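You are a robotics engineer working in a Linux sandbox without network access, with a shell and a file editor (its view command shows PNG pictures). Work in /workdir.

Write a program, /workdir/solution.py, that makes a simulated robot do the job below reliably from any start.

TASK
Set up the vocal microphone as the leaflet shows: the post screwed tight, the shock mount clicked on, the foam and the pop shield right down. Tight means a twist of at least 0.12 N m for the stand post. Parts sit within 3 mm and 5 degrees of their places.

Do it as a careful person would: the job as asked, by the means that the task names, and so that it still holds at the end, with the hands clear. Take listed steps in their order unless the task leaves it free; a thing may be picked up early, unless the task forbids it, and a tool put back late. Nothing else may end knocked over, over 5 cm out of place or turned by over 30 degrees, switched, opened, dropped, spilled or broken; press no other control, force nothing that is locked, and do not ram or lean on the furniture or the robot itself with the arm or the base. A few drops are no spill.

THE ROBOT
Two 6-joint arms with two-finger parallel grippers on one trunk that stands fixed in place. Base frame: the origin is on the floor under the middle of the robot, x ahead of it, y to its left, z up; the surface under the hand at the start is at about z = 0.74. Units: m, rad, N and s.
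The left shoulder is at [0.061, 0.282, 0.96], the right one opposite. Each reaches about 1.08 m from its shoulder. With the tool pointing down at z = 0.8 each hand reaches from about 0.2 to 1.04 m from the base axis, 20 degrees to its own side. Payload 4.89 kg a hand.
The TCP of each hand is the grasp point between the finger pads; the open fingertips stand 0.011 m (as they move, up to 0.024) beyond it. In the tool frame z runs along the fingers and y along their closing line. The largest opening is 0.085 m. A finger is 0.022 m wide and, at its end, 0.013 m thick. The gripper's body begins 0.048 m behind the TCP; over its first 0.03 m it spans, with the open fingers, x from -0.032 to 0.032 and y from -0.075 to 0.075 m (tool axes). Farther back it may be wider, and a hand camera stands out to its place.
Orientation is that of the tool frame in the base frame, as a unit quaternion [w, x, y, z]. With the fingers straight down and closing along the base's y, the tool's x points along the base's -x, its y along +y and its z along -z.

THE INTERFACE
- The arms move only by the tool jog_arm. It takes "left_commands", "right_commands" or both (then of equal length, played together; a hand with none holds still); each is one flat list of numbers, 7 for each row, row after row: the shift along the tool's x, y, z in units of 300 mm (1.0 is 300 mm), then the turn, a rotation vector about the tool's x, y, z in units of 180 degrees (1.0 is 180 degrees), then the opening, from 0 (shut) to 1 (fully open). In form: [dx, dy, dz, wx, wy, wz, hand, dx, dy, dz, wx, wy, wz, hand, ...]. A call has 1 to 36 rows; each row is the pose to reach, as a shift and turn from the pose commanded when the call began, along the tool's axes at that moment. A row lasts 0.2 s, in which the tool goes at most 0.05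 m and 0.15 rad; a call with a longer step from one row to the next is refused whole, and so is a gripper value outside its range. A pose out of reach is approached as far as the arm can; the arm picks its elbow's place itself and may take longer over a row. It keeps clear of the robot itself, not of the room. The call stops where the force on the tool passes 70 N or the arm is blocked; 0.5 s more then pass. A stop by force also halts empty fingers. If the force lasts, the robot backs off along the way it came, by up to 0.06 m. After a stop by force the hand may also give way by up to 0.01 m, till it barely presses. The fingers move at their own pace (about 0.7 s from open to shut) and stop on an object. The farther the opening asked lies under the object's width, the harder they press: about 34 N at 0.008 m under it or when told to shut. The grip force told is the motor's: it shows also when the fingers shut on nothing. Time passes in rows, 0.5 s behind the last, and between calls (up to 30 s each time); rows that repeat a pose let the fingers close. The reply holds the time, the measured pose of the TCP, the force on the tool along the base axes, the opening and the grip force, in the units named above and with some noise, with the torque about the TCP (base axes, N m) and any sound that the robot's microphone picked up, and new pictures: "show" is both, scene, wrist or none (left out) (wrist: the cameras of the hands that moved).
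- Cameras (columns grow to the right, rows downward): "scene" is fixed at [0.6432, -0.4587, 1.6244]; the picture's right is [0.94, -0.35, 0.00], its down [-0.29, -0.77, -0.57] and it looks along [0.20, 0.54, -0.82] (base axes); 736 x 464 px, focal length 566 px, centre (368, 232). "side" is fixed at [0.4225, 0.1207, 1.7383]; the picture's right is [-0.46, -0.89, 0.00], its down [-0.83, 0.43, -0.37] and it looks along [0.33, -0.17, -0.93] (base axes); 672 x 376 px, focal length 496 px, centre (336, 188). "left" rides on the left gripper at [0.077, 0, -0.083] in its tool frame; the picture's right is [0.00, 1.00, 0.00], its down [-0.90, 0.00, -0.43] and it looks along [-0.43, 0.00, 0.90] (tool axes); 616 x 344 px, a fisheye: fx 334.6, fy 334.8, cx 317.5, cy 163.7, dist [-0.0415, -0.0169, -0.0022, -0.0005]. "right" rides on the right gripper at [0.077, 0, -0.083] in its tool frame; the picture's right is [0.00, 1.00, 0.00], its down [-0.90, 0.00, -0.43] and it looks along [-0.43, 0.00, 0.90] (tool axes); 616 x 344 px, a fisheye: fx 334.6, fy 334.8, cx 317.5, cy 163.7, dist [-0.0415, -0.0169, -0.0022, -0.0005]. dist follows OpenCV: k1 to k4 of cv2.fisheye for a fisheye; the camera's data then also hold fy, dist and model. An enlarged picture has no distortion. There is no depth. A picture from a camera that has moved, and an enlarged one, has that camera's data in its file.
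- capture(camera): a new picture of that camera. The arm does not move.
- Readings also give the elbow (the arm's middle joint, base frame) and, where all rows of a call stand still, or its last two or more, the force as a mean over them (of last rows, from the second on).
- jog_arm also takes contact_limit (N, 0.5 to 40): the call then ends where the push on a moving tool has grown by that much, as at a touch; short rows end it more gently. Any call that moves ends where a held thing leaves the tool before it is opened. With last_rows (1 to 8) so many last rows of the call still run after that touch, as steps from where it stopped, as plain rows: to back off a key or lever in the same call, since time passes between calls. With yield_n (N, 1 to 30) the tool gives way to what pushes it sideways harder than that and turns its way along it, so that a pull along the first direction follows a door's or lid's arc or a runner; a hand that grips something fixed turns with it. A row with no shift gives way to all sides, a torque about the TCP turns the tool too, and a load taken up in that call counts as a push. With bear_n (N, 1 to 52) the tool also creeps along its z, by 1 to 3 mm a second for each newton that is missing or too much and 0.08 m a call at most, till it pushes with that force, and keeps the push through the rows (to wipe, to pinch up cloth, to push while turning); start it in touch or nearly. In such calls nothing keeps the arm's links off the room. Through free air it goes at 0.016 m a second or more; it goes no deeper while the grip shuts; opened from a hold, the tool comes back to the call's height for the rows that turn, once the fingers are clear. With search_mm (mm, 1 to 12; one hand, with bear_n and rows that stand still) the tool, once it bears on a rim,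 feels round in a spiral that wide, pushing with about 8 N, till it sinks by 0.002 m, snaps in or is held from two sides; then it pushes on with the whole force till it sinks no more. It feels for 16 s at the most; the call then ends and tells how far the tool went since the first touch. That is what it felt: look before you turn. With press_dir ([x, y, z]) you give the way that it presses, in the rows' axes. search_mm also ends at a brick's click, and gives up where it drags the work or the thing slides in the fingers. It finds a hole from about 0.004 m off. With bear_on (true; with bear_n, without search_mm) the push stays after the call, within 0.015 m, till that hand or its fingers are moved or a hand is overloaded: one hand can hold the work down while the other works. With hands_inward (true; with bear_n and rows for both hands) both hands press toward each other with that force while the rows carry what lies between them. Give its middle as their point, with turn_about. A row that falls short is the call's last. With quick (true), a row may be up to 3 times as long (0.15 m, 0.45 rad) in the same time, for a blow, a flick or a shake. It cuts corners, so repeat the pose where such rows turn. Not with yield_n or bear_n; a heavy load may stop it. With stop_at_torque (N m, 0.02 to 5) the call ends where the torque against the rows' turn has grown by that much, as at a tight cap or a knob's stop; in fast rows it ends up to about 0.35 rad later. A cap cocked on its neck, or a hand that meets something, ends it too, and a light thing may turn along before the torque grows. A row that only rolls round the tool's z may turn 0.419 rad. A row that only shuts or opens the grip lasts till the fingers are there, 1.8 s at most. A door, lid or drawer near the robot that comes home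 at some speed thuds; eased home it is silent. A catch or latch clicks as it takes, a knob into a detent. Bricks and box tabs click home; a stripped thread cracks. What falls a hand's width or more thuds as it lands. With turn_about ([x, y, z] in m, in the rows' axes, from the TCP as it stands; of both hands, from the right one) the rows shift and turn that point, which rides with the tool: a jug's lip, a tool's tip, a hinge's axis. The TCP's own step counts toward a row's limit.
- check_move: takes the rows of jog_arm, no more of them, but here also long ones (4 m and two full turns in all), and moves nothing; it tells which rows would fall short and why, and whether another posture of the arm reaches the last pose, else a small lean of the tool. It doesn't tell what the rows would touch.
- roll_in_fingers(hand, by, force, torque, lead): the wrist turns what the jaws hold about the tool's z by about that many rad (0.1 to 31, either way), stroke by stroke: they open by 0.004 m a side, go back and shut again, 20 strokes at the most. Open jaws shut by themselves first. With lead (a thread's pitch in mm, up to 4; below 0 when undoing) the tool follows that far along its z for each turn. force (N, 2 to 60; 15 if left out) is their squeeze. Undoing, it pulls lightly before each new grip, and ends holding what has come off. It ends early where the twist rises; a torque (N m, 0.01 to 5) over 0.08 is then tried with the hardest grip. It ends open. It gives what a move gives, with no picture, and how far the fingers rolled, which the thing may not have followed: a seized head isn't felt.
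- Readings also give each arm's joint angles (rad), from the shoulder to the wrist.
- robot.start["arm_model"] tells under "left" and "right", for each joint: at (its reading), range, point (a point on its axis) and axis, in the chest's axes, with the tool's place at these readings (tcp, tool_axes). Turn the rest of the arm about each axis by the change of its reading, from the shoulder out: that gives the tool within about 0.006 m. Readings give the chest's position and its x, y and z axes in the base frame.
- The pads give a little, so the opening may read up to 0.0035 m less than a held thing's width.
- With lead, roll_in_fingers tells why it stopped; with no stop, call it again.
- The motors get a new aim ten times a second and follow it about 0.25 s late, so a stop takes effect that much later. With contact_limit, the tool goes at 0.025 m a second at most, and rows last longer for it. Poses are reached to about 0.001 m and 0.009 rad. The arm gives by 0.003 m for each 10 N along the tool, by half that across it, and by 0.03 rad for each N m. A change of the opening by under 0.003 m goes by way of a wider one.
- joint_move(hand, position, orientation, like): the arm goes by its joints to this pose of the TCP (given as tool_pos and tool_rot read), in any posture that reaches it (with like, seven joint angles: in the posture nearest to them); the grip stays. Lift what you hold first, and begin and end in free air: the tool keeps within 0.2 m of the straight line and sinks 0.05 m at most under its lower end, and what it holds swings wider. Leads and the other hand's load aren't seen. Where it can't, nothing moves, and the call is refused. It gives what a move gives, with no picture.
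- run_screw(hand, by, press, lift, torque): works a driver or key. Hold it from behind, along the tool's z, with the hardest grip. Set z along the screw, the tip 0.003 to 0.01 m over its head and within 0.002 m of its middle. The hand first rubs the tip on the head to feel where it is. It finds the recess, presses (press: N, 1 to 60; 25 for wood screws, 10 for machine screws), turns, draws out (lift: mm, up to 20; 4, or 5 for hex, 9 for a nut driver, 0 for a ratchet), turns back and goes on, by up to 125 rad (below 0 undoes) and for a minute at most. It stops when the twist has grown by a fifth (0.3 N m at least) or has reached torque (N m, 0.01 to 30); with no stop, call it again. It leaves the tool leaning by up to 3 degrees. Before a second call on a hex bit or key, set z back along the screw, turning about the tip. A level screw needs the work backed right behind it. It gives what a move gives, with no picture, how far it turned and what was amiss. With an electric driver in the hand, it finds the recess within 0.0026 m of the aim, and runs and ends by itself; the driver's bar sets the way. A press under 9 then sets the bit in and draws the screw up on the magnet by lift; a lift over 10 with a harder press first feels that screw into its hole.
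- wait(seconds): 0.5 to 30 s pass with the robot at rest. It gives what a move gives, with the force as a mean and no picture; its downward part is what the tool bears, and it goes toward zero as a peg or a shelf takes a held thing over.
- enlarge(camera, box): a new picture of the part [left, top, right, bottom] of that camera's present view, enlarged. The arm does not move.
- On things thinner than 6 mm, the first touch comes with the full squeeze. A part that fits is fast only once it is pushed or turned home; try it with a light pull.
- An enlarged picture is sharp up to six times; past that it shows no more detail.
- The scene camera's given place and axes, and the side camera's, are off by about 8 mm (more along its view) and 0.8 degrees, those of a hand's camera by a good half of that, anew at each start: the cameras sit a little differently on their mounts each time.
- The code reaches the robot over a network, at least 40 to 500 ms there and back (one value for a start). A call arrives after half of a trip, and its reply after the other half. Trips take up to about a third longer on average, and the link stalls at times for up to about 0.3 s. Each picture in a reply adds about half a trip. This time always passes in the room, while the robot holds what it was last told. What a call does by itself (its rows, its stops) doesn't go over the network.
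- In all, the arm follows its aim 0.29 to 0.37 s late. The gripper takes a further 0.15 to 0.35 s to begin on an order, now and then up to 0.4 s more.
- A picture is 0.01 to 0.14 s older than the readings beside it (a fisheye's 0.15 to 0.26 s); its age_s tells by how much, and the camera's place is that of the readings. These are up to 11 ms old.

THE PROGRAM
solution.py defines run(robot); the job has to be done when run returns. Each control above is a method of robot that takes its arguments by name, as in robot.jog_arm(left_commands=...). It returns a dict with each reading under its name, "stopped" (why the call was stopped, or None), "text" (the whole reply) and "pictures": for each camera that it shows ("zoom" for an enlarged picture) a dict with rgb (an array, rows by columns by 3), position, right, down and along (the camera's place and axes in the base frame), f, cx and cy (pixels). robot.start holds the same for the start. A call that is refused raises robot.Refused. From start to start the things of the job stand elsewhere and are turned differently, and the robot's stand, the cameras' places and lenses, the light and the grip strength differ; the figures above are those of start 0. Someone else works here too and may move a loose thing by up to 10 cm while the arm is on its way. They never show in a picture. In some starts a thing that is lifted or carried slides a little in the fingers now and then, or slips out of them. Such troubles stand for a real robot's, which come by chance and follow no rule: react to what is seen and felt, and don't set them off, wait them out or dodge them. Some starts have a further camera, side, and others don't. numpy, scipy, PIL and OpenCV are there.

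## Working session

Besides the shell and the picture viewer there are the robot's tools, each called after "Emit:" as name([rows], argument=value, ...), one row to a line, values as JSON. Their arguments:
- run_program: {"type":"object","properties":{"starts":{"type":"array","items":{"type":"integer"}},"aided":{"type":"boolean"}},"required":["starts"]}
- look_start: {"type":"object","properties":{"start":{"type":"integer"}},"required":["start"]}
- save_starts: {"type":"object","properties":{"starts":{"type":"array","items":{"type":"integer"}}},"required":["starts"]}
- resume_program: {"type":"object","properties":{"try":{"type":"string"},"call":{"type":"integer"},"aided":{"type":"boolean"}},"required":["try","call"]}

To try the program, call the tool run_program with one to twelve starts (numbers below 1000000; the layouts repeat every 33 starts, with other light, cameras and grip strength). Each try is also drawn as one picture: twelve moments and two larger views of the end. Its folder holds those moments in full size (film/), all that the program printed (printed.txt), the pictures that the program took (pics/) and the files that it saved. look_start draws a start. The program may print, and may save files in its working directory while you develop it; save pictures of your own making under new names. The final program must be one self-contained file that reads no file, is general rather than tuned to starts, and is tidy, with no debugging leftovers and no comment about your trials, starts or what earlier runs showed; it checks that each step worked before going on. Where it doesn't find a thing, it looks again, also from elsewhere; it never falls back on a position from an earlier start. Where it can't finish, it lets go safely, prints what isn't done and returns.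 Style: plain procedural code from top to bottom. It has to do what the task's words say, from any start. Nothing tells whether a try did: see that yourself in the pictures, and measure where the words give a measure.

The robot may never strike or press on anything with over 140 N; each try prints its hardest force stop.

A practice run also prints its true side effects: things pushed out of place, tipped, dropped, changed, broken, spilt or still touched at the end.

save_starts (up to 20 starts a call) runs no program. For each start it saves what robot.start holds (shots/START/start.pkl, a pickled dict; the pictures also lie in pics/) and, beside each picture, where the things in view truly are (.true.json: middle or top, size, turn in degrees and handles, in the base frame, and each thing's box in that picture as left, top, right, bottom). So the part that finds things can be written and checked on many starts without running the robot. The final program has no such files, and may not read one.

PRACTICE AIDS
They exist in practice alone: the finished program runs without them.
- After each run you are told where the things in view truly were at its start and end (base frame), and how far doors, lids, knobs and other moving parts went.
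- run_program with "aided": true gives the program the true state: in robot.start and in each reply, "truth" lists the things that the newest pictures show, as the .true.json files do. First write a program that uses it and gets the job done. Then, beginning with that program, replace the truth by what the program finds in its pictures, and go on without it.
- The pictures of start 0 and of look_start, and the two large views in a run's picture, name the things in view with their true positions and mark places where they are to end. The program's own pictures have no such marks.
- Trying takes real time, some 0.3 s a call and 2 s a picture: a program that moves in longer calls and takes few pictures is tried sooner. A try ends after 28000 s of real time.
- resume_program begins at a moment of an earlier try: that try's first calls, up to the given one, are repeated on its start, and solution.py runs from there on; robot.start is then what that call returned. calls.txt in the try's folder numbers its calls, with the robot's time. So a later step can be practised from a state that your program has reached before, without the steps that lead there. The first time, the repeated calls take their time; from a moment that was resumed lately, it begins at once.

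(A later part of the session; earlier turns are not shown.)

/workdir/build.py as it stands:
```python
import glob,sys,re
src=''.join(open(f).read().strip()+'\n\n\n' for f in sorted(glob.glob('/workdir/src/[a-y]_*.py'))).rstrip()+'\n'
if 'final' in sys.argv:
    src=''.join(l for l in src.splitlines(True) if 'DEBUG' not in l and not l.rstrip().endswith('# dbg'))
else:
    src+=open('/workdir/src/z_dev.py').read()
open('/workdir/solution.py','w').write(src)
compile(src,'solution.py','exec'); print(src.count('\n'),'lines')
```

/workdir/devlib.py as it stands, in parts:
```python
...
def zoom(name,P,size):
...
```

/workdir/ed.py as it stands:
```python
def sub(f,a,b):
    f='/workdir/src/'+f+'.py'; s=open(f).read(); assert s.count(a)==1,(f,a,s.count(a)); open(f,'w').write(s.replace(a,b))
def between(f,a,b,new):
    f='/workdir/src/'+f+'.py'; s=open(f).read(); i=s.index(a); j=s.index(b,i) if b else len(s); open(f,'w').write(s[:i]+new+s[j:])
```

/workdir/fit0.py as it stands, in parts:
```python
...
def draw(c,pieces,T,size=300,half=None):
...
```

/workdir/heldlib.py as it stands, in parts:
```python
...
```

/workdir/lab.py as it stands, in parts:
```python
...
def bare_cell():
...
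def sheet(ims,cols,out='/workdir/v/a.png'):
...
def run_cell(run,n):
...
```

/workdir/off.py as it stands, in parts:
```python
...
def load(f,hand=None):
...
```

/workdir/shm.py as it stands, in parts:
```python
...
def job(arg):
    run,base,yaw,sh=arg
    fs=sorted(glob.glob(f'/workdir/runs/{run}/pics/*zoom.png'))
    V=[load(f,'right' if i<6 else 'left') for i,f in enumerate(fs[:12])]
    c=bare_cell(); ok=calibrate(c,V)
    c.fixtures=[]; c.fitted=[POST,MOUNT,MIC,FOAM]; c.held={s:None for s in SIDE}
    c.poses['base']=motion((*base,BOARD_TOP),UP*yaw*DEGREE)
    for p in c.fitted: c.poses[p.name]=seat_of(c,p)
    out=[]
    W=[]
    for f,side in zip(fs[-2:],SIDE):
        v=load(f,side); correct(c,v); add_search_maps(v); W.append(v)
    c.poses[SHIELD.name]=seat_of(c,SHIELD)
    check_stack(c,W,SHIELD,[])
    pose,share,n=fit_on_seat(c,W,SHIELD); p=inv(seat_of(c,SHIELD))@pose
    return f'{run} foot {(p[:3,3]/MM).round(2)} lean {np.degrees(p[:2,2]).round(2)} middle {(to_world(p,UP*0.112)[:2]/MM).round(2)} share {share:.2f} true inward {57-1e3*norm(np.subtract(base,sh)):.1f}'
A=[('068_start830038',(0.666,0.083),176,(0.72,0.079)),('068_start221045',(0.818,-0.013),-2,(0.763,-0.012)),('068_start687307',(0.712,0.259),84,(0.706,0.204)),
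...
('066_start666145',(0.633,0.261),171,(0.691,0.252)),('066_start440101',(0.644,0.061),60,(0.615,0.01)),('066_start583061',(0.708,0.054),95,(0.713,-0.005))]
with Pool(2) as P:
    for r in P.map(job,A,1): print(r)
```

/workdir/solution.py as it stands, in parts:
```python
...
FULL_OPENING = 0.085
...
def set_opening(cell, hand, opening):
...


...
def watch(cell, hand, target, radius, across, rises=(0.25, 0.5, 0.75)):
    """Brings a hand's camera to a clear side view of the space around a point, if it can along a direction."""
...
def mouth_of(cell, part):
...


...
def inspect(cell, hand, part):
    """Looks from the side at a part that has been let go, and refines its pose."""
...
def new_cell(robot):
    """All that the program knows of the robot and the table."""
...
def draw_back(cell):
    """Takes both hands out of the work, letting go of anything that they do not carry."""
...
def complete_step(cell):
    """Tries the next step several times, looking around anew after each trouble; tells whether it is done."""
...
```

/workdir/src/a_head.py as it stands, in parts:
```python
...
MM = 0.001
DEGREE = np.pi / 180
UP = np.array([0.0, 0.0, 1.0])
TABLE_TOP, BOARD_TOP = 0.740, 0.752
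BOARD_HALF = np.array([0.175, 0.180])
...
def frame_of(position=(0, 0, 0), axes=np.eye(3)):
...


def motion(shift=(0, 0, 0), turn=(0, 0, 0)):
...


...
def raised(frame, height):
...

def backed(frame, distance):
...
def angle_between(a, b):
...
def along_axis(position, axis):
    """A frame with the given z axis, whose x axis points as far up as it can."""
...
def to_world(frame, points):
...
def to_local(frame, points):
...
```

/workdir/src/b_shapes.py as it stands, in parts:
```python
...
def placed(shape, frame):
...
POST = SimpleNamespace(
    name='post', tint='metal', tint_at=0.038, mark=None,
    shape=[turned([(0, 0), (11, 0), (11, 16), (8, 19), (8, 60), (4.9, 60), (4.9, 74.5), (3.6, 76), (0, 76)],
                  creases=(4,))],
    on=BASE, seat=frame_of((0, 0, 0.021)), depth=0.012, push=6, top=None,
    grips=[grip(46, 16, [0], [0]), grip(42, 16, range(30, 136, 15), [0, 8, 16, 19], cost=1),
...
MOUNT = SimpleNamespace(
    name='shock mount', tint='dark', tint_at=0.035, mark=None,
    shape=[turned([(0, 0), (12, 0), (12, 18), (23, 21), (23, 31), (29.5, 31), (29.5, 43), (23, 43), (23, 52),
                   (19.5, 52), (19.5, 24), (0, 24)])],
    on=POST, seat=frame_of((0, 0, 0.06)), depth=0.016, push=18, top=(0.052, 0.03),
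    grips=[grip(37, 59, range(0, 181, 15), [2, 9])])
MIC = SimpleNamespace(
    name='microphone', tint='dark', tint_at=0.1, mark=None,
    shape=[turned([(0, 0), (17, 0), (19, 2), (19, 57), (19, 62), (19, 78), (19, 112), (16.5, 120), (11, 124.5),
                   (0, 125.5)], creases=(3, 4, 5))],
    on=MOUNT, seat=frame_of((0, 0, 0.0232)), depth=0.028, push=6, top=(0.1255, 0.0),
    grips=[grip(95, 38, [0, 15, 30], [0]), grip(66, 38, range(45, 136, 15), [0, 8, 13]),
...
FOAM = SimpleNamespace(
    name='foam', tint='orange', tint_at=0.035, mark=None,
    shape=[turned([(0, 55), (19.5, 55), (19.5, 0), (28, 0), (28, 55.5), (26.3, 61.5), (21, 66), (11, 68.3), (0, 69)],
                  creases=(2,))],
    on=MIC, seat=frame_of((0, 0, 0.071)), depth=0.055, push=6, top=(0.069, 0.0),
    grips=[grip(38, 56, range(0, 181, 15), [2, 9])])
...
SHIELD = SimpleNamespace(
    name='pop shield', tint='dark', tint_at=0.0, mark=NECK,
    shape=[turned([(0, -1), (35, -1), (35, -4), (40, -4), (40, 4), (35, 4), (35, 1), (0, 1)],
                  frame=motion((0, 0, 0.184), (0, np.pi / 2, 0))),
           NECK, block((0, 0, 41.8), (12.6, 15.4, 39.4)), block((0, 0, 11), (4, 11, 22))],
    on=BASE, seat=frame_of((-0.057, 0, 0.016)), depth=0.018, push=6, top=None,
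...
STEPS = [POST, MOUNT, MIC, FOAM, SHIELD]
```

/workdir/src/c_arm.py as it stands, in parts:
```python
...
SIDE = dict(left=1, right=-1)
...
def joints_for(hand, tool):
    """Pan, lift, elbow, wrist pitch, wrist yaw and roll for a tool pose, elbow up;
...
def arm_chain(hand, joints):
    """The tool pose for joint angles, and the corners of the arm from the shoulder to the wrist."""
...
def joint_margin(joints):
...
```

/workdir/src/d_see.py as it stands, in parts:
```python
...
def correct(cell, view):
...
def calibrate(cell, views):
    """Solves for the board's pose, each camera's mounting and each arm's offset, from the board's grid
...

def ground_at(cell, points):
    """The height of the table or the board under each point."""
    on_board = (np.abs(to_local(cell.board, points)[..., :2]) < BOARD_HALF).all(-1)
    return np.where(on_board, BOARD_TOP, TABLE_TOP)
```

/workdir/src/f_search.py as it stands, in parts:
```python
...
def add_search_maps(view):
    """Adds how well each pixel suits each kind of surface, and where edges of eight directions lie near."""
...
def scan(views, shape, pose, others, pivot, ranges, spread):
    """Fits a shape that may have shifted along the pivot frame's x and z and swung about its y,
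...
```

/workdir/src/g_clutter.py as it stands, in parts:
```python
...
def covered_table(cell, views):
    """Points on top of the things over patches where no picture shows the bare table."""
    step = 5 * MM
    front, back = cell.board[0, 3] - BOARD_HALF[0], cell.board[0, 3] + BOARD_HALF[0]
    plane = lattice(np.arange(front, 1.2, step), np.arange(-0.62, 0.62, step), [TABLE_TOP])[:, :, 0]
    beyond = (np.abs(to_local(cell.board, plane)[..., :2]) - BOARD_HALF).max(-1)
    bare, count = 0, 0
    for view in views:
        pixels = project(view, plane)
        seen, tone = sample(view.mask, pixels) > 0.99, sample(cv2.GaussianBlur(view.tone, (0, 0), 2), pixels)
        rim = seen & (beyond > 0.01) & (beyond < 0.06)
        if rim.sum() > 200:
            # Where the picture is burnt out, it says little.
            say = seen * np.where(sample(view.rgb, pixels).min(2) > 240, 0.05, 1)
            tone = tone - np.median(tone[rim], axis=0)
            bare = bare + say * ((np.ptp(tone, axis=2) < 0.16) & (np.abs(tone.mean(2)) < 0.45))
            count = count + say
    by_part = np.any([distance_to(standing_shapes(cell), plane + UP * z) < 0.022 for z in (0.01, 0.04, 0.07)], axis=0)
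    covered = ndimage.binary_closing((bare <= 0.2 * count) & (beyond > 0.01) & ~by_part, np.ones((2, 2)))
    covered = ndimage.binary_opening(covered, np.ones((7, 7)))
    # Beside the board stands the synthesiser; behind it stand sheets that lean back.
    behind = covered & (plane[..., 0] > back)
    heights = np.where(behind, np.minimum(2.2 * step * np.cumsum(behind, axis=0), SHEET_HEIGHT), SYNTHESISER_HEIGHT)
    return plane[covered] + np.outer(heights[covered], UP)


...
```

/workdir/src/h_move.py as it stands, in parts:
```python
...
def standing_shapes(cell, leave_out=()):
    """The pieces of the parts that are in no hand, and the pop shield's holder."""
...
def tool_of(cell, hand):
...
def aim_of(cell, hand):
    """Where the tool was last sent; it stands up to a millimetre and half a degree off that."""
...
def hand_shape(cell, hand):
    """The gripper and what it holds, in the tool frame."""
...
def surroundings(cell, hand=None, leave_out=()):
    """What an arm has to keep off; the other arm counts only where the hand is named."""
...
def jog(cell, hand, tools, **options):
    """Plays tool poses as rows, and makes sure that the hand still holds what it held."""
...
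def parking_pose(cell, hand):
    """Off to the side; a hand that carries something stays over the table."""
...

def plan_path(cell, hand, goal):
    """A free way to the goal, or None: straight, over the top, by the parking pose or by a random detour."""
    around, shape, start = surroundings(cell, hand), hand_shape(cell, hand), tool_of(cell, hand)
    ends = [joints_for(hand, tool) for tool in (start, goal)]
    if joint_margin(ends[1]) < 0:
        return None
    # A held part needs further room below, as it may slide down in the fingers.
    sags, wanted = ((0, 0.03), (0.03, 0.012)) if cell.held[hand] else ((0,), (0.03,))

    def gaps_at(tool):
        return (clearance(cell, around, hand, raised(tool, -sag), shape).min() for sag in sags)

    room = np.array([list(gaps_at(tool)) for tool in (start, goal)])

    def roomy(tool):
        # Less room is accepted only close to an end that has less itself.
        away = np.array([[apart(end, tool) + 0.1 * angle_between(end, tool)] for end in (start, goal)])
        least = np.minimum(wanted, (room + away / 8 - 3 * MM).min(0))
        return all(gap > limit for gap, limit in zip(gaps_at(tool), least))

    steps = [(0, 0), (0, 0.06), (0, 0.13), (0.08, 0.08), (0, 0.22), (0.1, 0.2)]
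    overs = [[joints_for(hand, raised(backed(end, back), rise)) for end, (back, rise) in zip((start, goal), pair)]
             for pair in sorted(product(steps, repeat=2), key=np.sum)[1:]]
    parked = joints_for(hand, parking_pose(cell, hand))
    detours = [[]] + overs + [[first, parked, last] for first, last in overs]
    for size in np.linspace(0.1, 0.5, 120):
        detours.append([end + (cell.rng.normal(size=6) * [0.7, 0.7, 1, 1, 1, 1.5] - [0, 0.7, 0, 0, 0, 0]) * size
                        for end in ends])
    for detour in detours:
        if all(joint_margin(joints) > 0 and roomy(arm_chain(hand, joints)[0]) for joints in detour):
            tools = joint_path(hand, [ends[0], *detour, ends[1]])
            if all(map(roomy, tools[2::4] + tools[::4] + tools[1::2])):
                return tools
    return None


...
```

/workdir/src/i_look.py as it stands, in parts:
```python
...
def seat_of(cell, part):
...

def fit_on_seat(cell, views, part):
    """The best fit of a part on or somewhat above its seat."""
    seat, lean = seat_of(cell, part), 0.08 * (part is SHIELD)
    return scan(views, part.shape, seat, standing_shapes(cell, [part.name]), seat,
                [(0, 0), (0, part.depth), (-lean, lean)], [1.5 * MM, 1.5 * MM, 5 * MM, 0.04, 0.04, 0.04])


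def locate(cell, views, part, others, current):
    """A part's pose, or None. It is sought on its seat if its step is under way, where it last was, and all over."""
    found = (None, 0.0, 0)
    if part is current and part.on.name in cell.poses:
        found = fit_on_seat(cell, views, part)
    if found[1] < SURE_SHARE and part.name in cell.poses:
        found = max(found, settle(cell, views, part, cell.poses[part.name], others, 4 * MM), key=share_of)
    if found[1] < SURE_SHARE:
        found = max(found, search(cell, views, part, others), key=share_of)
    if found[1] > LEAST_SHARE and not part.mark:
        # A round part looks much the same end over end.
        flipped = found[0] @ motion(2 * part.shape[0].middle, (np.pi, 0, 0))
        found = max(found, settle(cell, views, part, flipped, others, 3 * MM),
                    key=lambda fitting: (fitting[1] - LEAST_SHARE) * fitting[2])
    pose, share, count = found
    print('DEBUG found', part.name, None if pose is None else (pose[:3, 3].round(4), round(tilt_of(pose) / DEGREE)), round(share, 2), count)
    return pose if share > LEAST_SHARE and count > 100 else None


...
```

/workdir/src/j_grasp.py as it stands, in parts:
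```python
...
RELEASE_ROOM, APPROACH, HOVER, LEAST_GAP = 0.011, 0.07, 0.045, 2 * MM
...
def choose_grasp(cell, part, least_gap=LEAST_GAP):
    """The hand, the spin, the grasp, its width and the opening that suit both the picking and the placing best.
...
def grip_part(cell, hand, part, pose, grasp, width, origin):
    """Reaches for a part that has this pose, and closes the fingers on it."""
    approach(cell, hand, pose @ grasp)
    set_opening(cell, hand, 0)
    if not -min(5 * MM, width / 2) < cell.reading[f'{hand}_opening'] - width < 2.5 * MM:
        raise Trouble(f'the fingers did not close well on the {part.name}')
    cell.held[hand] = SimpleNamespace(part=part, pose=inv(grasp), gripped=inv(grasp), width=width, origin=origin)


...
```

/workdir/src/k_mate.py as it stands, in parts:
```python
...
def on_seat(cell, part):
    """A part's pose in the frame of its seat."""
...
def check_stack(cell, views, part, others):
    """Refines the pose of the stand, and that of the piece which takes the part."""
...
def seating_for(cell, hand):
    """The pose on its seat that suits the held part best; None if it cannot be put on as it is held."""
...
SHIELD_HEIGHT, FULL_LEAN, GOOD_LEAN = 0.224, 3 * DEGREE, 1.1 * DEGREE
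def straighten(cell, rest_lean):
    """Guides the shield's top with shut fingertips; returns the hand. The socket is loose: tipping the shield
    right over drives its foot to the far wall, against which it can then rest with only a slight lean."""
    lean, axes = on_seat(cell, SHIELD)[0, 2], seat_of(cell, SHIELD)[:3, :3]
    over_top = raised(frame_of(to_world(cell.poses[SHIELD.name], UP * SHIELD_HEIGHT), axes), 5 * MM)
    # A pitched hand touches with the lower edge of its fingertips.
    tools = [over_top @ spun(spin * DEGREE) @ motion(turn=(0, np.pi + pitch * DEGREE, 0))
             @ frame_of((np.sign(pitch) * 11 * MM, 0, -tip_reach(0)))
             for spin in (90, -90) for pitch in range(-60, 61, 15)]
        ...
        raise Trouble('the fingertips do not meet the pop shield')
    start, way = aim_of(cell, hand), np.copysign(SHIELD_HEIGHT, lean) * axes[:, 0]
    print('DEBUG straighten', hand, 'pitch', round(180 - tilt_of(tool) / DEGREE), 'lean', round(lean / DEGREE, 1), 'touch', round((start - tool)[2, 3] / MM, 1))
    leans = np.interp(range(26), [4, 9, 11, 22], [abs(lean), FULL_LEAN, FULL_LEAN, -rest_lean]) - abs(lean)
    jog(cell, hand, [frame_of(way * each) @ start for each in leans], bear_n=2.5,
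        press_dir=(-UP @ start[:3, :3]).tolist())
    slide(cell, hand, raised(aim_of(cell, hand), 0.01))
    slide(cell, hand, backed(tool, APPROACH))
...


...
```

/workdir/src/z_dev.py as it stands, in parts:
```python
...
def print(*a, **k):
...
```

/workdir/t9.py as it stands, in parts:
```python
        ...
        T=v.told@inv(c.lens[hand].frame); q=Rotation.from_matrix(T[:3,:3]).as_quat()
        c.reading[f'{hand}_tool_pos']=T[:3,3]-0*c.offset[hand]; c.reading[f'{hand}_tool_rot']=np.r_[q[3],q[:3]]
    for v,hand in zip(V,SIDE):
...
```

View /workdir/runs/071_start400926/film.png

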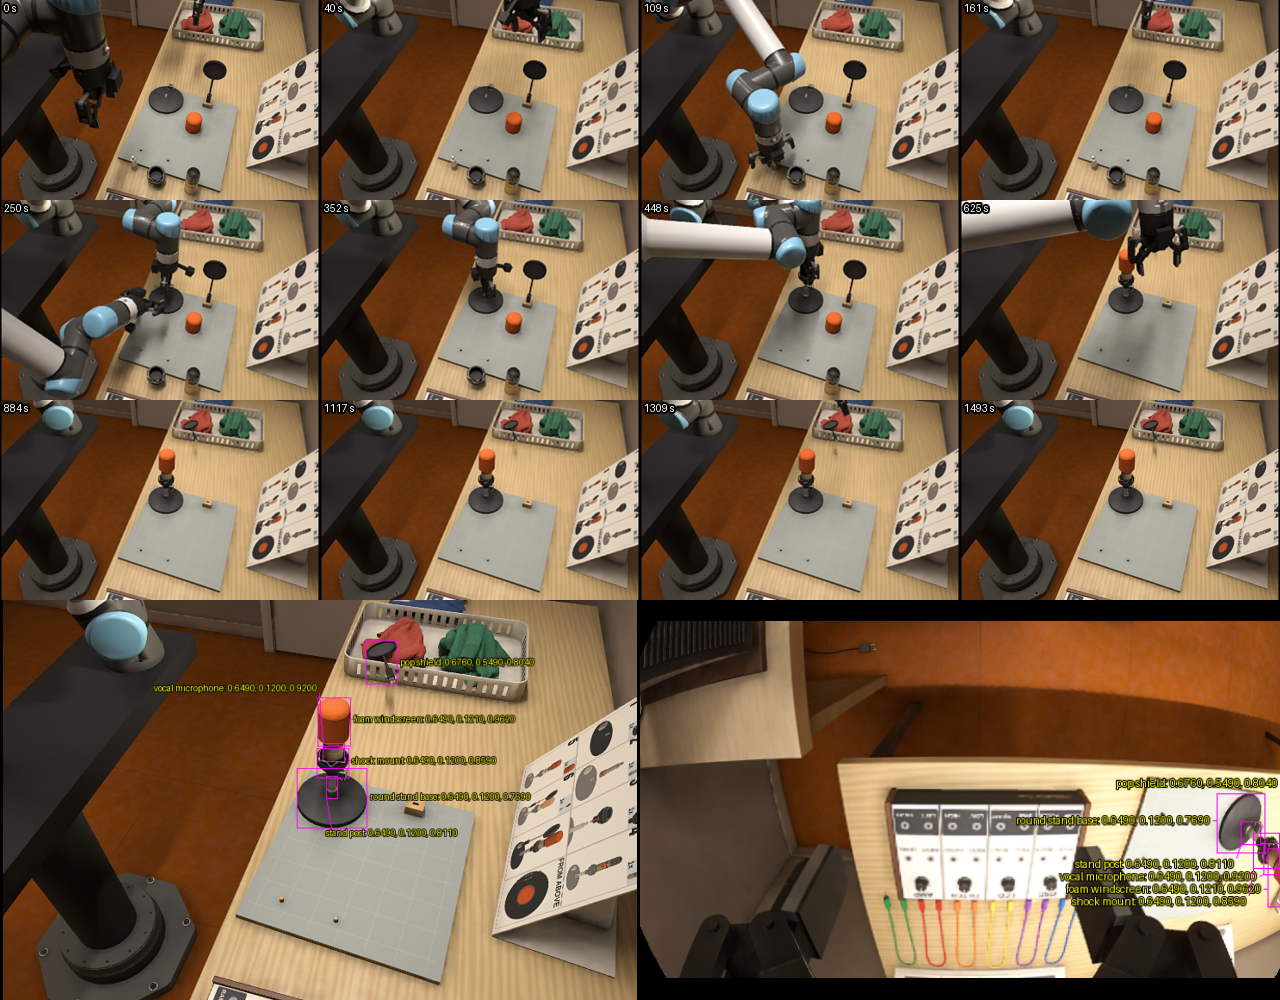

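```bash
cd /workdir && python - <<'EOF'
import re
s=open('shm.py').read()
i=s.index('A=['); j=s.index('with Pool')
s=s[:i]+'''A=[('071_start211206',(0.69,0.084),12,(0.636,0.068)),('071_start947026',(0.618,0.053),-123,(0.647,0.1)),('071_start749588',(0.778,0.079),-42,(0.734,0.118)),
('071_start920615',(0.84,0.027),178,(0.898,0.025)),('071_start687816',(0.646,0.172),173,(0.704,0.165)),('070_start595272',(0.637,0.095),78,(0.625,0.041)),('070_start622929',(0.661,0.183),-26,(0.608,0.209)),
('070_start197442',(0.754,0.215),179,(0.813,0.214)),('070_start728179',(0.64,0.147),-65,(0.615,0.2)),('070_start448485',(0.765,0.13),106,(0.781,0.074)),('070_start136310',(0.649,0.1),-16,(0.596,0.115)),
('069_start567081',(0.651,0.123),-96,(0.657,0.182)),('069_start238142',(0.839,0.029),178,(0.897,0.027)),('069_start131411',(0.695,0.066),178,(0.754,0.064)),('069_start592589',(0.683,0.122),176,(0.742,0.118)),
('069_start265495',(0.672,0.02),164,(0.725,0.004)),('069_start549264',(0.637,0.205),141,(0.68,0.171))]
'''+s[j:]
s=s.replace("true inward {57-1e3*norm(np.subtract(base,sh)):.1f}","true {(to_local(motion((*base,0),UP*yaw*DEGREE),np.r_[sh,0])[:2]*1e3+[57,0]).round(1)}")
open('shm2.py','w').write(s)
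EOF
python shm2.py | grep -o -E '0[0-9]{2}_start.*'; tail -26 runs/071_start211206/calls.txt | tr '\n' ';' | sed 's/jog_arm/j/g; s/enlarge/E/g; s/ s / /g'; ls runs/071_start211206/pics/*zoom.png | tail -8
```

```text
071_start211206 foot [-0.16 -1.19 -0.89] lean [ 0.14 -0.57] middle [ 0.11 -2.31] share 0.57 true [ 0.9 -4.4]
071_start947026 foot [ 0.08 -0.3   0.27] lean [0.76 0.01] middle [ 1.56 -0.29] share 0.81 true [ 1.8 -1.3]
071_start749588 foot [-0.02 -0.2   0.01] lean [-1.07  0.06] middle [-2.11 -0.09] share 0.84 true [-1.8 -0.5]
071_start920615 foot [-0.3   0.22 -0.24] lean [-0.64 -0.08] middle [-1.56  0.06] share 0.78 true [-1. -0.]
071_start687816 foot [-0.22 -0.05  0.42] lean [-0.91 -0.12] middle [-2.   -0.28] share 0.86 true [-1.4 -0.1]
070_start595272 foot [-0.08  0.4   0.29] lean [0.54 0.03] middle [0.98 0.47] share 0.87 true [1.7 0.5]
070_start622929 foot [-0.06 -0.07 -0.31] lean [-1.06 -0.08] middle [-2.13 -0.23] share 0.81 true [-2.   0.1]
070_start197442 foot [-0.39 -0.2   0.23] lean [-0.86 -0.17] middle [-2.07 -0.53] share 0.85 true [-2. -0.]
070_start728179 foot [-1.41  0.44  0.38] lean [-0.42 -0.02] middle [-2.24  0.4 ] share 0.82 true [-1.6 -0.3]
070_start448485 foot [-0.3  -0.35 -0.6 ] lean [-0.68  0.05] middle [-1.64 -0.24] share 0.84 true [-1.2  0.1]
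070_start136310 foot [ 0.19 -0.14 -0.15] lean [ 1.   -0.04] middle [ 2.15 -0.23] share 0.77 true [ 1.9 -0.2]
069_start567081 foot [-0.35  0.47  0.38] lean [-0.94 -0.19] middle [-2.19  0.1 ] share 0.85 true [-2.3 -0.2]
069_start238142 foot [ 0.01  0.23 -0.22] lean [-0.68 -0.05] middle [-1.32  0.14] share 0.77 true [-1. -0.]
069_start131411 foot [-0.29  0.29  0.37] lean [-0.68 -0.  ] middle [-1.61  0.28] share 0.89 true [-2.  -0.1]
069_start592589 foot [-1.04 -0.16  0.67] lean [-0.75  0.03] middle [-2.51 -0.1 ] share 0.82 true [-2.1 -0.1]
069_start265495 foot [0.32 0.51 0.17] lean [0.75 0.25] middle [1.78 0.99] share 0.79 true [1.6 0.8]
069_start549264 foot [0.17 0.18 0.25] lean [ 0.77 -0.01] middle [1.67 0.17] share 0.88 true [ 2.2 -0.6]
189 548.0 E;190 552.8 j;191 554.6 j;192 557.1 j;193 569.6 j;194 571.5 j;195 577.2 j;196 577.6 E;197 578.4 E;198 588.6 j;199 590.3 j;200 590.7 E;201 591.4 E;202 600.4 j;203 604.6 j;204 606.2 j;205 607.9 j;206 610.3 j;207 611.8 j;208 614.3 j;209 614.7 E;210 615.5 E;211 619.4 j;212 621.9 j;213 627.1 j;214 631.3 j;runs/071_start211206/pics/221_zoom.png
runs/071_start211206/pics/225_zoom.png
runs/071_start211206/pics/233_zoom.png
runs/071_start211206/pics/234_zoom.png
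runs/071_start211206/pics/238_zoom.png
runs/071_start211206/pics/239_zoom.png
runs/071_start211206/pics/247_zoom.png
runs/071_start211206/pics/248_zoom.png
```

```bash
cd /workdir && cat > sh3.py <<'EOF'
from heldlib import *
def case(run,base,yaw):
    fs=sorted(glob.glob(f'/workdir/runs/{run}/pics/*zoom.png'))
    V=[load(f,'right' if i<6 else 'left') for i,f in enumerate(fs[:12])]
    c=bare_cell(); ok=calibrate(c,V)
    c.fixtures=[]; c.fitted=[POST,MOUNT,MIC,FOAM]; c.held={s:None for s in SIDE}
    c.poses['base']=motion((*base,BOARD_TOP),UP*yaw*DEGREE)
    for p in c.fitted: c.poses[p.name]=seat_of(c,p)
    c.poses[SHIELD.name]=seat_of(c,SHIELD)
    return c,fs
def pair(c,fs):
    W=[]
    for f,side in zip(fs,SIDE):
        v=load(f,side); correct(c,v); add_search_maps(v); W.append(v)
    return W
if __name__=='__main__':
    c,fs=case('071_start211206',(0.69,0.084),12); W=pair(c,fs[-2:])
    check_stack(c,W,SHIELD,[]); print()
    seat=seat_of(c,SHIELD); others=standing_shapes(c,[SHIELD.name]); ims=[]
    for side in (0,-0.02,-0.04,0.04):
        pose,share,n=scan(W,SHIELD.shape,seat@motion(turn=(-side,0,0)),others,seat,[(0,0),(0,0.018),(-0.08,0.08)],[1.5 * MM, 1.5 * MM, 5 * MM, 0.04, 0.04, 0.04]); p=inv(seat)@pose
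        print(side,(p[:3,3]/MM).round(2),np.degrees(p[:2,2]).round(2),(to_world(p,UP*0.112)[:2]/MM).round(2),round(share,2),n)
        if side in (0,-0.04): ims+=[draw(v,placed(SHIELD.shape,pose),380,others) for v in W]
    sheet(ims,4)
EOF
python sh3.py; awk '$2>545 && $2<640' runs/071_start400926/calls.txt | tr '\n' ';' | sed 's/jog_arm/j/g; s/enlarge/E/g; s/ s / /g'; python - <<'EOF'
import glob,json
for f in sorted(glob.glob('/workdir/runs/071_start400926/pics/*zoom.json'))[48:62]:
    p=json.load(open(f)); print(f[-13:],[round(x,2) for x in p['position']],p.get('time_s'),end='; ')
EOF
```

```text
DEBUG support [1315 1012 1021]
DEBUG  stack [ 0.9 -0.3  0. ] 0.83 695 socket -0.2 0.89 98 
0 [-0.16 -1.19 -0.89] [ 0.14 -0.57] [ 0.11 -2.31] 0.57 380
-0.02 [-0.2   0.25  0.26] [ 0.16 -2.5 ] [ 0.11 -4.64] 0.87 388
-0.04 [-0.2   0.26  0.26] [ 0.16 -2.51] [ 0.11 -4.64] 0.87 388
0.04 [-0.2  -1.39  0.82] [0.16 2.54] [0.11 3.58] 0.41 383
204 546.4 j;205 550.3 j;206 551.5 j;207 555.5 j;208 555.7 E;209 556.1 E;210 562.0 j;211 562.1 E;212 562.5 E;213 567.2 j;214 574.6 j;215 576.2 j;216 577.7 j;217 579.9 j;218 581.0 j;219 583.2 j;220 583.3 E;221 583.7 E;222 592.3 j;223 594.0 j;224 598.3 j;225 598.5 E;226 602.9 j;227 604.5 j;228 606.4 j;229 611.3 j;230 612.9 j;231 615.0 j;232 617.9 j;233 619.4 j;234 624.7 j;235 624.8 E;236 627.9 j;237 628.0 E;238 630.9 j;239 631.1 E;240 634.3 j;241 634.5 E;242 637.5 j;243 637.6 E;219_zoom.json [0.59, 0.07, 1.11] None; 222_zoom.json [0.53, 0.31, 0.95] None; 223_zoom.json [0.59, 0.07, 1.07] None; 232_zoom.json [0.53, 0.31, 0.95] None; 233_zoom.json [0.59, 0.07, 1.11] None; 238_zoom.json [0.71, -0.02, 0.94] None; 245_zoom.json [0.54, 0.31, 1.05] None; 246_zoom.json [0.59, 0.07, 1.15] None; 249_zoom.json [0.54, 0.31, 1.05] None; 250_zoom.json [0.59, 0.07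, 1.11] None; 258_zoom.json [0.57, 0.4, 1.07] None; 259_zoom.json [0.59, 0.07, 1.12] None; 264_zoom.json [0.74, 0.15, 1.13] None; 275_zoom.json [0.72, 0.03, 1.17] None; 
```

View /workdir/v/a.png

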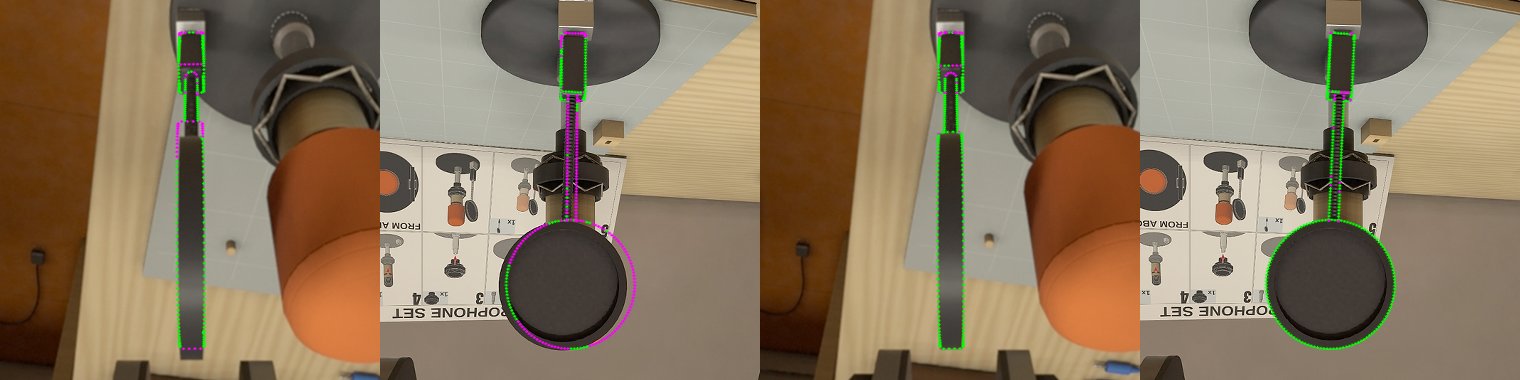

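```bash
cd /workdir && cat src/z_dev.py | head -24; cat > t13.py <<'EOF'
from lab import *
import re,os,io,contextlib
from multiprocessing import Pool
def put(c,hand,T,opening):
    q=Rotation.from_matrix(T[:3,:3]).as_quat()
    c.reading[f'{hand}_tool_pos']=T[:3,3]-c.offset[hand]; c.reading[f'{hand}_tool_rot']=np.r_[q[3],q[:3]]; c.reading[f'{hand}_opening']=opening
def job(a):
    run,n=a
    with contextlib.redirect_stdout(io.StringIO()):
        c=run_cell(run,n); k=len(c.fitted)
        if k>=5: return None
        part=STEPS[k]; c.held={s:None for s in SIDE}; c.doubt=0
        if part.name not in c.poses: return None
        for s in SIDE: put(c,s,parking_pose(c,s),0.085)
        if part is not SHIELD: p=c.poses[part.name]; c.poses[part.name]=along_axis(p[:3,3],p[:3,2])
        try: hand,spin,grasp,width,opening=choose_grasp(c,part)
        except Trouble: return f'{run} {part.name} no grasp'
        pose=c.poses.pop(part.name)@spin
        c.held[hand]=SimpleNamespace(part=part,pose=inv(grasp),gripped=inv(grasp),width=width,origin=pose)
        put(c,hand,raised(pose@grasp,0.06),width)
        place=seating_for(c,hand)
        if place is None: return None
        goal=raised(place,part.depth+HOVER)@grasp; t=time.time()
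        path=plan_path(c,hand,goal)
        if path is None: return f'{run} {part.name} no path'
        P=np.array([to_world(T@inv(grasp),UP*0.03) for T in path]); a,b=pose[:3,3],place[:3,3]
        u=np.clip((P-a)[:,:2]@(b-a)[:2]/((b-a)[:2]@(b-a)[:2]),0,1); stray=norm((P-a)[:,:2]-np.outer(u,(b-a)[:2]),axis=1).max()
        edge=P[:,0].min()-(c.board[0,3]-0.175)
    return (run[:3]+run[9:].rjust(7),part.name[:5],hand[0],len(path),round(stray*100),round(edge*100),round((P[:,2].max()-0.78)*100),round(angle_between(tool_of(c,hand),goal)/DEGREE),round(time.time()-t,1))
if __name__=='__main__':
    seen={}
    for d in sorted(glob.glob('runs/05[0-9]_*')+glob.glob('runs/06[0-5]_*')):
        if os.path.exists(d+'/cell4.pkl'): seen[int(d.split('start')[1])%33]=d.split('/')[1]
    jobs=[(r,n) for r in seen.values() for n in range(1,5)]
    t=time.time()
    with Pool(2) as P: R=[r for r in P.map(job,jobs,1) if r]
    T=[r for r in R if not isinstance(r,str)]
    print(len(seen),len(T),'median rows',np.median([r[3] for r in T]),'mean',np.mean([r[3] for r in T]).round(1),'stray>8cm',sum(r[4]>8 for r in T),round(time.time()-t),'s')
    for r in R:
        if isinstance(r,str) or r[4]>8 or r[3]>25: print(r)
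EOF
timeout 560 python t13.py
```

```text
import time as _time, builtins as _b, traceback as _tb, pickle as _pk
_run = run
_new_cell = new_cell
_S = {}
def new_cell(robot):
    _S['cell'] = _new_cell(robot); return _S['cell']
def print(*a, **k):
    s = ' '.join(map(str, a))
    with open('log.txt', 'a') as f:
        if s.startswith(('DEBUG', 'T', 'Not')): f.write('[%4.0f %4.0f] ' % (_time.time() - _S['t0'], _S['cell'].reading.get('time_s', 0)))
        f.write(s.replace('DEBUG ', '') + k.get('end', '\n'))
    if s.startswith(('Trouble', 'Not done')): _b.print(s[:140])
    if s.startswith(('T', 'Not')):
        c = _S['cell']; _S['n'] = _S.get('n', 0) + 1
        _pk.dump({k: v for k, v in vars(c).items() if k != 'robot'} | dict(reading={k: v for k, v in c.reading.items() if k != 'pictures'}), open('cell%d.pkl' % _S['n'], 'wb'))
def run(robot):
    _S['t0'] = _time.time(); _S['n'] = 0
    try:
        _run(robot)
    except Exception:
        _b.print(_tb.format_exc()[-1200:])
    _b.print('real', round(_time.time() - _S['t0']), 's')
18 71 median rows 13.0 mean 13.9 stray>8cm 8 210 s
('063 203756', 'pop s', 'l', 23, 11, 23, 24, 91, 3.7)
('062 473229', 'pop s', 'l', 23, 30, 9, 18, 1, 0.9)
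('062 921521', 'pop s', 'l', 19, 14, 5, 21, 3, 1.1)
('063 274938', 'pop s', 'l', 9, 11, 16, 13, 14, 1.4)
('063  45208', 'micro', 'r', 26, 3, 5, 24, 138, 0.6)
('063  45208', 'pop s', 'l', 21, 21, -14, 11, 79, 3.6)
('065 225853', 'pop s', 'l', 20, 28, 5, 18, 25, 1.3)
('064 494789', 'pop s', 'l', 20, 10, 1, 12, 105, 2.6)
('065 994461', 'pop s', 'l', 18, 18, -9, 15, 78, 3.6)
```

```bash
cd /workdir && python - <<'EOF'
from ed import *
between('d_see','def ground_at',None,'''def beyond_board(cell, points):
    """How far each point lies outside the board's outline."""
    return (np.abs(to_local(cell.board, points)[..., :2]) - BOARD_HALF).max(-1)


def ground_at(cell, points):
    """The height of the table or the board under each point."""
    return np.where(beyond_board(cell, points) < 0, BOARD_TOP, TABLE_TOP)
''')
sub('g_clutter','''    beyond = (np.abs(to_local(cell.board, plane)[..., :2]) - BOARD_HALF).max(-1)
    bare, count = 0, 0
''','''    beyond, bare, count = beyond_board(cell, plane), 0, 0
''')
sub('h_move','''def plan_path(cell, hand, goal):
    """A free way to the goal, or None: straight, over the top, by the parking pose or by a random detour."""
    around, shape, start = surroundings(cell, hand), hand_shape(cell, hand), tool_of(cell, hand)
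''','''def detours_between(cell, hand, start, goal):
    """Stops in joint angles for ways between two tool poses: straight, over the top, by the parking pose and
    at random. For a held part, ways over the board come first, as it can be picked up there if it falls."""
    ends, held = [joints_for(hand, tool) for tool in (start, goal)], cell.held[hand]
    steps = [(0, 0), (0, 0.06), (0, 0.13), (0.08, 0.08), (0, 0.22), (0.1, 0.2)]
    overs = [[joints_for(hand, raised(backed(end, back), rise)) for end, (back, rise) in zip((start, goal), pair)]
             for pair in sorted(product(steps, repeat=2), key=np.sum)[1:]]
    parked = joints_for(hand, parking_pose(cell, hand))
    detours = [[]] + overs + [[first, parked, last] for first, last in overs]
    for size in np.linspace(0.05, 0.3, 150) if held else []:
        detours.append([joints_for(hand, frame_of(cell.rng.uniform((-0.7, -0.7, 0), (0.7, 0.7, 1)) * size) @ end)
                        for end in (start, goal)])
    for size in np.linspace(0.1, 0.5, 120):
        detours.append([end + (cell.rng.normal(size=6) * [0.7, 0.7, 1, 1, 1, 1.5] - [0, 0.7, 0, 0, 0, 0]) * size
                        for end in ends])

    def straying(detour):
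        beyond = [beyond_board(cell, (arm_chain(hand, joints)[0] @ held.pose)[:3, 3]) for joints in ends + detour]
        return (max(*beyond, -0.03) - max(*beyond[:2], -0.03) + 0.02) // 0.03

    return sorted(detours, key=straying) if held else detours


def plan_path(cell, hand, goal):
    """Tool poses on a free way to the goal, or None."""
    around, shape, start = surroundings(cell, hand), hand_shape(cell, hand), tool_of(cell, hand)
''')
between('h_move','''    steps = [(0, 0), (0, 0.06), (0, 0.13), (0.08, 0.08), (0, 0.22), (0.1, 0.2)]
    overs = [[joints_for(hand, raised(backed(end, back), rise)) for end, (back, rise) in zip((start, goal), pair)]
             for pair in sorted(product(steps, repeat=2), key=np.sum)[1:]]
    parked = joints_for(hand, parking_pose(cell, hand))
    detours = [[]] + overs + [[first, parked, last] for first, last in overs]
    for size in np.linspace(0.1, 0.5, 120):''','''        if all(joint_margin(joints) > 0 and roomy''','''    for detour in detours_between(cell, hand, start, goal):
''')
between('i_look','def fit_on_seat','def locate','''def fit_on_seat(cell, views, part):
    """The best fit of a part on or somewhat above its seat. The shield may lean to any side there."""
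    seat, others = seat_of(cell, part), standing_shapes(cell, [part.name])
    lean, sideways = (0.08, (0, -0.03, 0.03)) if part is SHIELD else (0, (0,))
    ranges, spread = [(0, 0), (0, part.depth), (-lean, lean)], [1.5 * MM, 1.5 * MM, 5 * MM, 0.04, 0.04, 0.04]
    return max((scan(views, part.shape, seat @ motion(turn=(angle, 0, 0)), others, seat, ranges, spread)
                for angle in sideways), key=share_of)


''')
sub('k_mate','''    right over drives its foot to the far wall, against which it can then rest with only a slight lean."""
    lean, axes = on_seat(cell, SHIELD)[0, 2], seat_of(cell, SHIELD)[:3, :3]
''','''    right over drives its foot to the far wall, against which it can then rest with only a slight lean.
    A sideways lean is simply taken out on the way."""
    (lean, sideways), axes = on_seat(cell, SHIELD)[:2, 2], seat_of(cell, SHIELD)[:3, :3]
''')
sub('k_mate','''    start, way = aim_of(cell, hand), np.copysign(SHIELD_HEIGHT, lean) * axes[:, 0]
''','''    start, rows = aim_of(cell, hand), range(26)
''')
sub('k_mate',"""round(lean / DEGREE, 1), 'touch'""","""round(lean / DEGREE, 1), round(sideways / DEGREE, 1), 'touch'""")
sub('k_mate','''    leans = np.interp(range(26), [4, 9, 11, 22], [abs(lean), FULL_LEAN, FULL_LEAN, -rest_lean]) - abs(lean)
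    jog(cell, hand, [frame_of(way * each) @ start for each in leans], bear_n=2.5,
        press_dir=(-UP @ start[:3, :3]).tolist())
''','''    leans = np.interp(rows, [4, 9, 11, 22], [abs(lean), FULL_LEAN, FULL_LEAN, -rest_lean]) - abs(lean)
    shifts = SHIELD_HEIGHT * np.c_[np.copysign(1, lean) * leans, np.interp(rows, [4, 9], [0, -sideways])]
    jog(cell, hand, [frame_of(axes[:, :2] @ shift) @ start for shift in shifts], bear_n=2.5,
        press_dir=(-UP @ start[:3, :3]).tolist())
''')
EOF
python build.py && sed -n '/^def plan_path/,/^def travel/p' src/h_move.py; cat mk_test.py; sed -i 's/for n in range(1,5)\]/for n in range(int(sys.argv[1]),6)]/' t13.py; sed -i 's/        part=STEPS\[k\];/        if int(sys.argv[1])>=4 and k<4: return None\n        part=STEPS[k];/' t13.py; sed -i 's/r\[4\]>8 or r\[3\]>25/r[4]>5 or r[3]>25 or r[-1]>4/' t13.py; timeout 500 python t13.py 4
```

```text
1902 lines
def plan_path(cell, hand, goal):
    """Tool poses on a free way to the goal, or None."""
    around, shape, start = surroundings(cell, hand), hand_shape(cell, hand), tool_of(cell, hand)
    ends = [joints_for(hand, tool) for tool in (start, goal)]
    if joint_margin(ends[1]) < 0:
        return None
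    # A held part needs further room below, as it may slide down in the fingers.
    sags, wanted = ((0, 0.03), (0.03, 0.012)) if cell.held[hand] else ((0,), (0.03,))

    def gaps_at(tool):
        return (clearance(cell, around, hand, raised(tool, -sag), shape).min() for sag in sags)

    room = np.array([list(gaps_at(tool)) for tool in (start, goal)])

    def roomy(tool):
        # Less room is accepted only close to an end that has less itself.
        away = np.array([[apart(end, tool) + 0.1 * angle_between(end, tool)] for end in (start, goal)])
        least = np.minimum(wanted, (room + away / 8 - 3 * MM).min(0))
        return all(gap > limit for gap, limit in zip(gaps_at(tool), least))

    for detour in detours_between(cell, hand, start, goal):
        if all(joint_margin(joints) > 0 and roomy(arm_chain(hand, joints)[0]) for joints in detour):
            tools = joint_path(hand, [ends[0], *detour, ends[1]])
            if all(map(roomy, tools[2::4] + tools[::4] + tools[1::2])):
                return tools
    return None


def travel(cell, hand, goal, path=None):
# usage: mk_test.py RUN CELL BODYFILE  -> solution.py that resumes from that cell
import sys,os,pickle,re
run,n,body=sys.argv[1:4]
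os.system('python /workdir/build.py')
t=pickle.load(open(f'/workdir/runs/{run}/cell{n}.pkl','rb'))['reading']['time_s']
calls=[(int(l.split()[0]),float(l.split()[1])) for l in open(f'/workdir/runs/{run}/calls.txt') if re.match(r'\d',l)]
k=max(i for i,s in calls if s<=t+0.05)
L=[l for l in open(f'/workdir/runs/{run}/calls.txt') if re.match(r'\d',l)]
while k<len(L) and 'enlarge' in L[k]: k+=1
print('time',t,'resume at call',k)
open('/workdir/solution.py','a').write(f'''
def _run(robot):
    cell = SimpleNamespace(**_pk.load(open('/workdir/runs/{run}/cell{n}.pkl', 'rb')))
    by = {{p.name: p for p in PARTS}}; cell.fitted = [by[p.name] for p in cell.fitted]; cell.robot = robot
    for h in cell.held.values():
        if h: h.part = by[h.part.name]
    _S['cell'] = cell
    test(cell)
'''+open(body).read())
18 18 median rows 14.5 mean 15.1 stray>8cm 4 36 s
('064 111690', 'pop s', 'l', 10, 6, 6, 13, 16, 1.6)
('062 921521', 'pop s', 'l', 12, 6, 5, 11, 3, 1.1)
('063 274938', 'pop s', 'l', 18, 9, 9, 35, 14, 2.2)
('063  45208', 'pop s', 'l', 29, 16, -4, 21, 79, 6.4)
('063 473934', 'pop s', 'l', 15, 6, -3, 16, 64, 3.6)
('064 494789', 'pop s', 'l', 22, 9, 1, 15, 105, 3.2)
('065 994461', 'pop s', 'l', 19, 9, -2, 19, 78, 6.4)
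```

```bash
cd /workdir && python shm2.py | grep -o -E '0[0-9]{2}_start.*' | cut -c5-120; cat > mk14.py <<'EOF'
from sh3 import *
import os
c,fs=case('071_start211206',(0.69,0.084),12)
old=run_cell('065_start994461',5)
pickle.dump(dict(offset=c.offset,mounting=c.mounting,board=c.board,poses=c.poses,clutter=old.clutter,fixtures=old.fixtures),open('/workdir/c211206.pkl','wb'))
os.system('python /workdir/build.py')
open('/workdir/solution.py','a').write('''
def _run(robot):
    robot.start['pictures'] = {h: robot.capture(camera=h)['pictures'][h] for h in SIDE}
    cell = new_cell(robot); vars(cell).update(_pk.load(open('/workdir/c211206.pkl', 'rb')))
    cell.fitted = [POST, MOUNT, MIC, FOAM]; cell.calibrated = cell.mapped = True
    for h in SIDE: set_opening(cell, h, FULL_OPENING)
    watch(cell, 'left', mouth_of(cell, SHIELD) + UP * 0.1, 0.13, np.array([0, 1, 0]))
    inspect(cell, 'left', SHIELD)
    complete_step(cell)
    draw_back(cell)
    _b.print(open('log.txt').read()[-2500:])
''')
EOF
python mk14.py
```

```text
start211206 foot [-0.2   0.26  0.26] lean [ 0.16 -2.51] middle [ 0.11 -4.64] share 0.87 true [ 0.9 -4.4]
start947026 foot [ 0.04 -0.23  0.27] lean [ 0.77 -0.02] middle [ 1.55 -0.27] share 0.83 true [ 1.8 -1.3]
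start749588 foot [-0.04 -0.24  0.01] lean [-1.06  0.07] middle [-2.12 -0.1 ] share 0.84 true [-1.8 -0.5]
start920615 foot [-0.28  0.4  -0.23] lean [-0.67 -0.17] middle [-1.58  0.07] share 0.82 true [-1. -0.]
start687816 foot [-0.23 -0.13  0.42] lean [-0.91 -0.09] middle [-2.  -0.3] share 0.86 true [-1.4 -0.1]
start595272 foot [-0.08  0.4   0.29] lean [0.54 0.03] middle [0.98 0.47] share 0.87 true [1.7 0.5]
start622929 foot [-0.08 -0.16 -0.32] lean [-1.05 -0.04] middle [-2.13 -0.25] share 0.81 true [-2.   0.1]
start197442 foot [-0.35 -0.03  0.23] lean [-0.87 -0.23] middle [-2.05 -0.49] share 0.85 true [-2. -0.]
start728179 foot [-1.41  0.44  0.38] lean [-0.42 -0.02] middle [-2.24  0.4 ] share 0.82 true [-1.6 -0.3]
start448485 foot [-0.28 -0.32 -0.63] lean [-0.69  0.03] middle [-1.63 -0.26] share 0.85 true [-1.2  0.1]
start136310 foot [ 0.19 -0.14 -0.15] lean [ 1.   -0.04] middle [ 2.15 -0.23] share 0.77 true [ 1.9 -0.2]
start567081 foot [-0.34  0.53  0.38] lean [-0.95 -0.21] middle [-2.19  0.11] share 0.85 true [-2.3 -0.2]
start238142 foot [-0.01  0.14 -0.22] lean [-0.67 -0.  ] middle [-1.31  0.14] share 0.78 true [-1. -0.]
start131411 foot [-0.29  0.29  0.37] lean [-0.68 -0.  ] middle [-1.61  0.28] share 0.89 true [-2.  -0.1]
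start592589 foot [-1.06  0.08  0.67] lean [-0.75 -0.06] middle [-2.53 -0.05] share 0.83 true [-2.1 -0.1]
start265495 foot [0.35 0.46 0.09] lean [0.75 0.24] middle [1.81 0.92] share 0.80 true [1.6 0.8]
start549264 foot [0.17 0.18 0.25] lean [ 0.77 -0.01] middle [1.67 0.17] share 0.88 true [ 2.2 -0.6]
1902 lines
DEBUG support [1315 1012 1021]
```

Emit:
resume_program(try="runs/071_start211206", call=214)

```text
start 211206: the program ran to its end; ended at 702 s after 28 calls; force stops 0; side effects: vm mic on the floor; picture: runs/072_start211206/film.png
truly, at the start (base frame, m): round stand base middle [0.689, 0.084, 0.769], turned 12.0 degrees; vocal microphone middle [0.952, -0.041, 0.814], turned 100.0 degrees; foam windscreen middle [0.88, 0.084, 0.786], turned -18.0 degrees; pop shield middle [0.868, 0.181, 0.864], turned -90.0 degrees; stand post middle [0.666, -0.087, 0.79], turned -109.0 degrees; shock mount middle [0.791, -0.128, 0.778], turned 111.0 degrees; synthesiser tuning knob middle [0.775, -0.337, 0.803], turned to -0.0 degrees (shut -135.0, open 135.0); synthesiser speed knob middle [0.775, -0.409, 0.803], turned to -0.0 degrees (shut -135.0, open 135.0); desk synthesiser middle [0.723, -0.445, 0.769], turned -90.0 degrees; synthesiser brightness knob middle [0.775, -0.481, 0.803], turned to -0.0 degrees (shut -135.0, open 135.0); synthesiser loudness knob middle [0.775, -0.553, 0.803], turned to -0.0 degrees (shut -135.0, open 135.0); blue patch plug middle [0.876, -0.287, 0.746], turned -90.0 degrees; purple patch plug middle [0.876, -0.323, 0.746], turned -90.0 degrees; blue patch plug middle [0.876, -0.253, 0.746], turned -90.0 degrees; purple patch plug middle [0.876, -0.357, 0.746], turned -90.0 degrees; yellow patch plug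 middle [0.876, -0.393, 0.746], turned -90.0 degrees
truly, at the end (base frame, m): round stand base middle [0.69, 0.084, 0.769], turned 12.0 degrees; vocal microphone middle [0.295, 0.028, 0.019], turned -116.0 degrees; foam windscreen middle [0.883, 0.083, 0.786], turned -18.0 degrees; pop shield middle [0.636, 0.073, 0.88], turned -168.0 degrees; stand post middle [0.69, 0.084, 0.811], turned -81.0 degrees; shock mount middle [0.69, 0.084, 0.859], turned 51.0 degrees
truly, parts that move: synthesiser tuning knob turns from -135 (shut) to 135 (open) degrees: -0 at the start, -0 to -0 on the way, -0 at the end; synthesiser speed knob turns from -135 (shut) to 135 (open) degrees: -0 at the start, -0 to -0 on the way, -0 at the end; synthesiser brightness knob turns from -135 (shut) to 135 (open) degrees: -0 at the start, -0 to -0 on the way, -0 at the end; synthesiser loudness knob turns from -135 (shut) to 135 (open) degrees: -0 at the start, -0 to -0 on the way, -0 at the end
[  19  637]  stack [-0.1 -0.3  0. ] 0.48 764 socket -0.0 0.9 104 inspect pop shield [0.8 0.5 0.4] 3.3 0.85
[  32  654]  stack [ 0.5 -1.  -0. ] 0.71 200 socket -0.6 0.79 23    reach [-0.5  1.7 -0.3] [ 2. -1. -2.]
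   reach2 [ 0.3 -0.6 -0.3]
[  38  664] straighten left pitch 0 lean -3.3 0.0 touch -6.1
[  55  682]  stack [0.1 0.9 0. ] 0.62 612 socket -0.1 0.76 75 inspect pop shield [0.1 0.5 0.4] 0.8 0.8
[  58  682] The pop shield is on.

real 66 s
```

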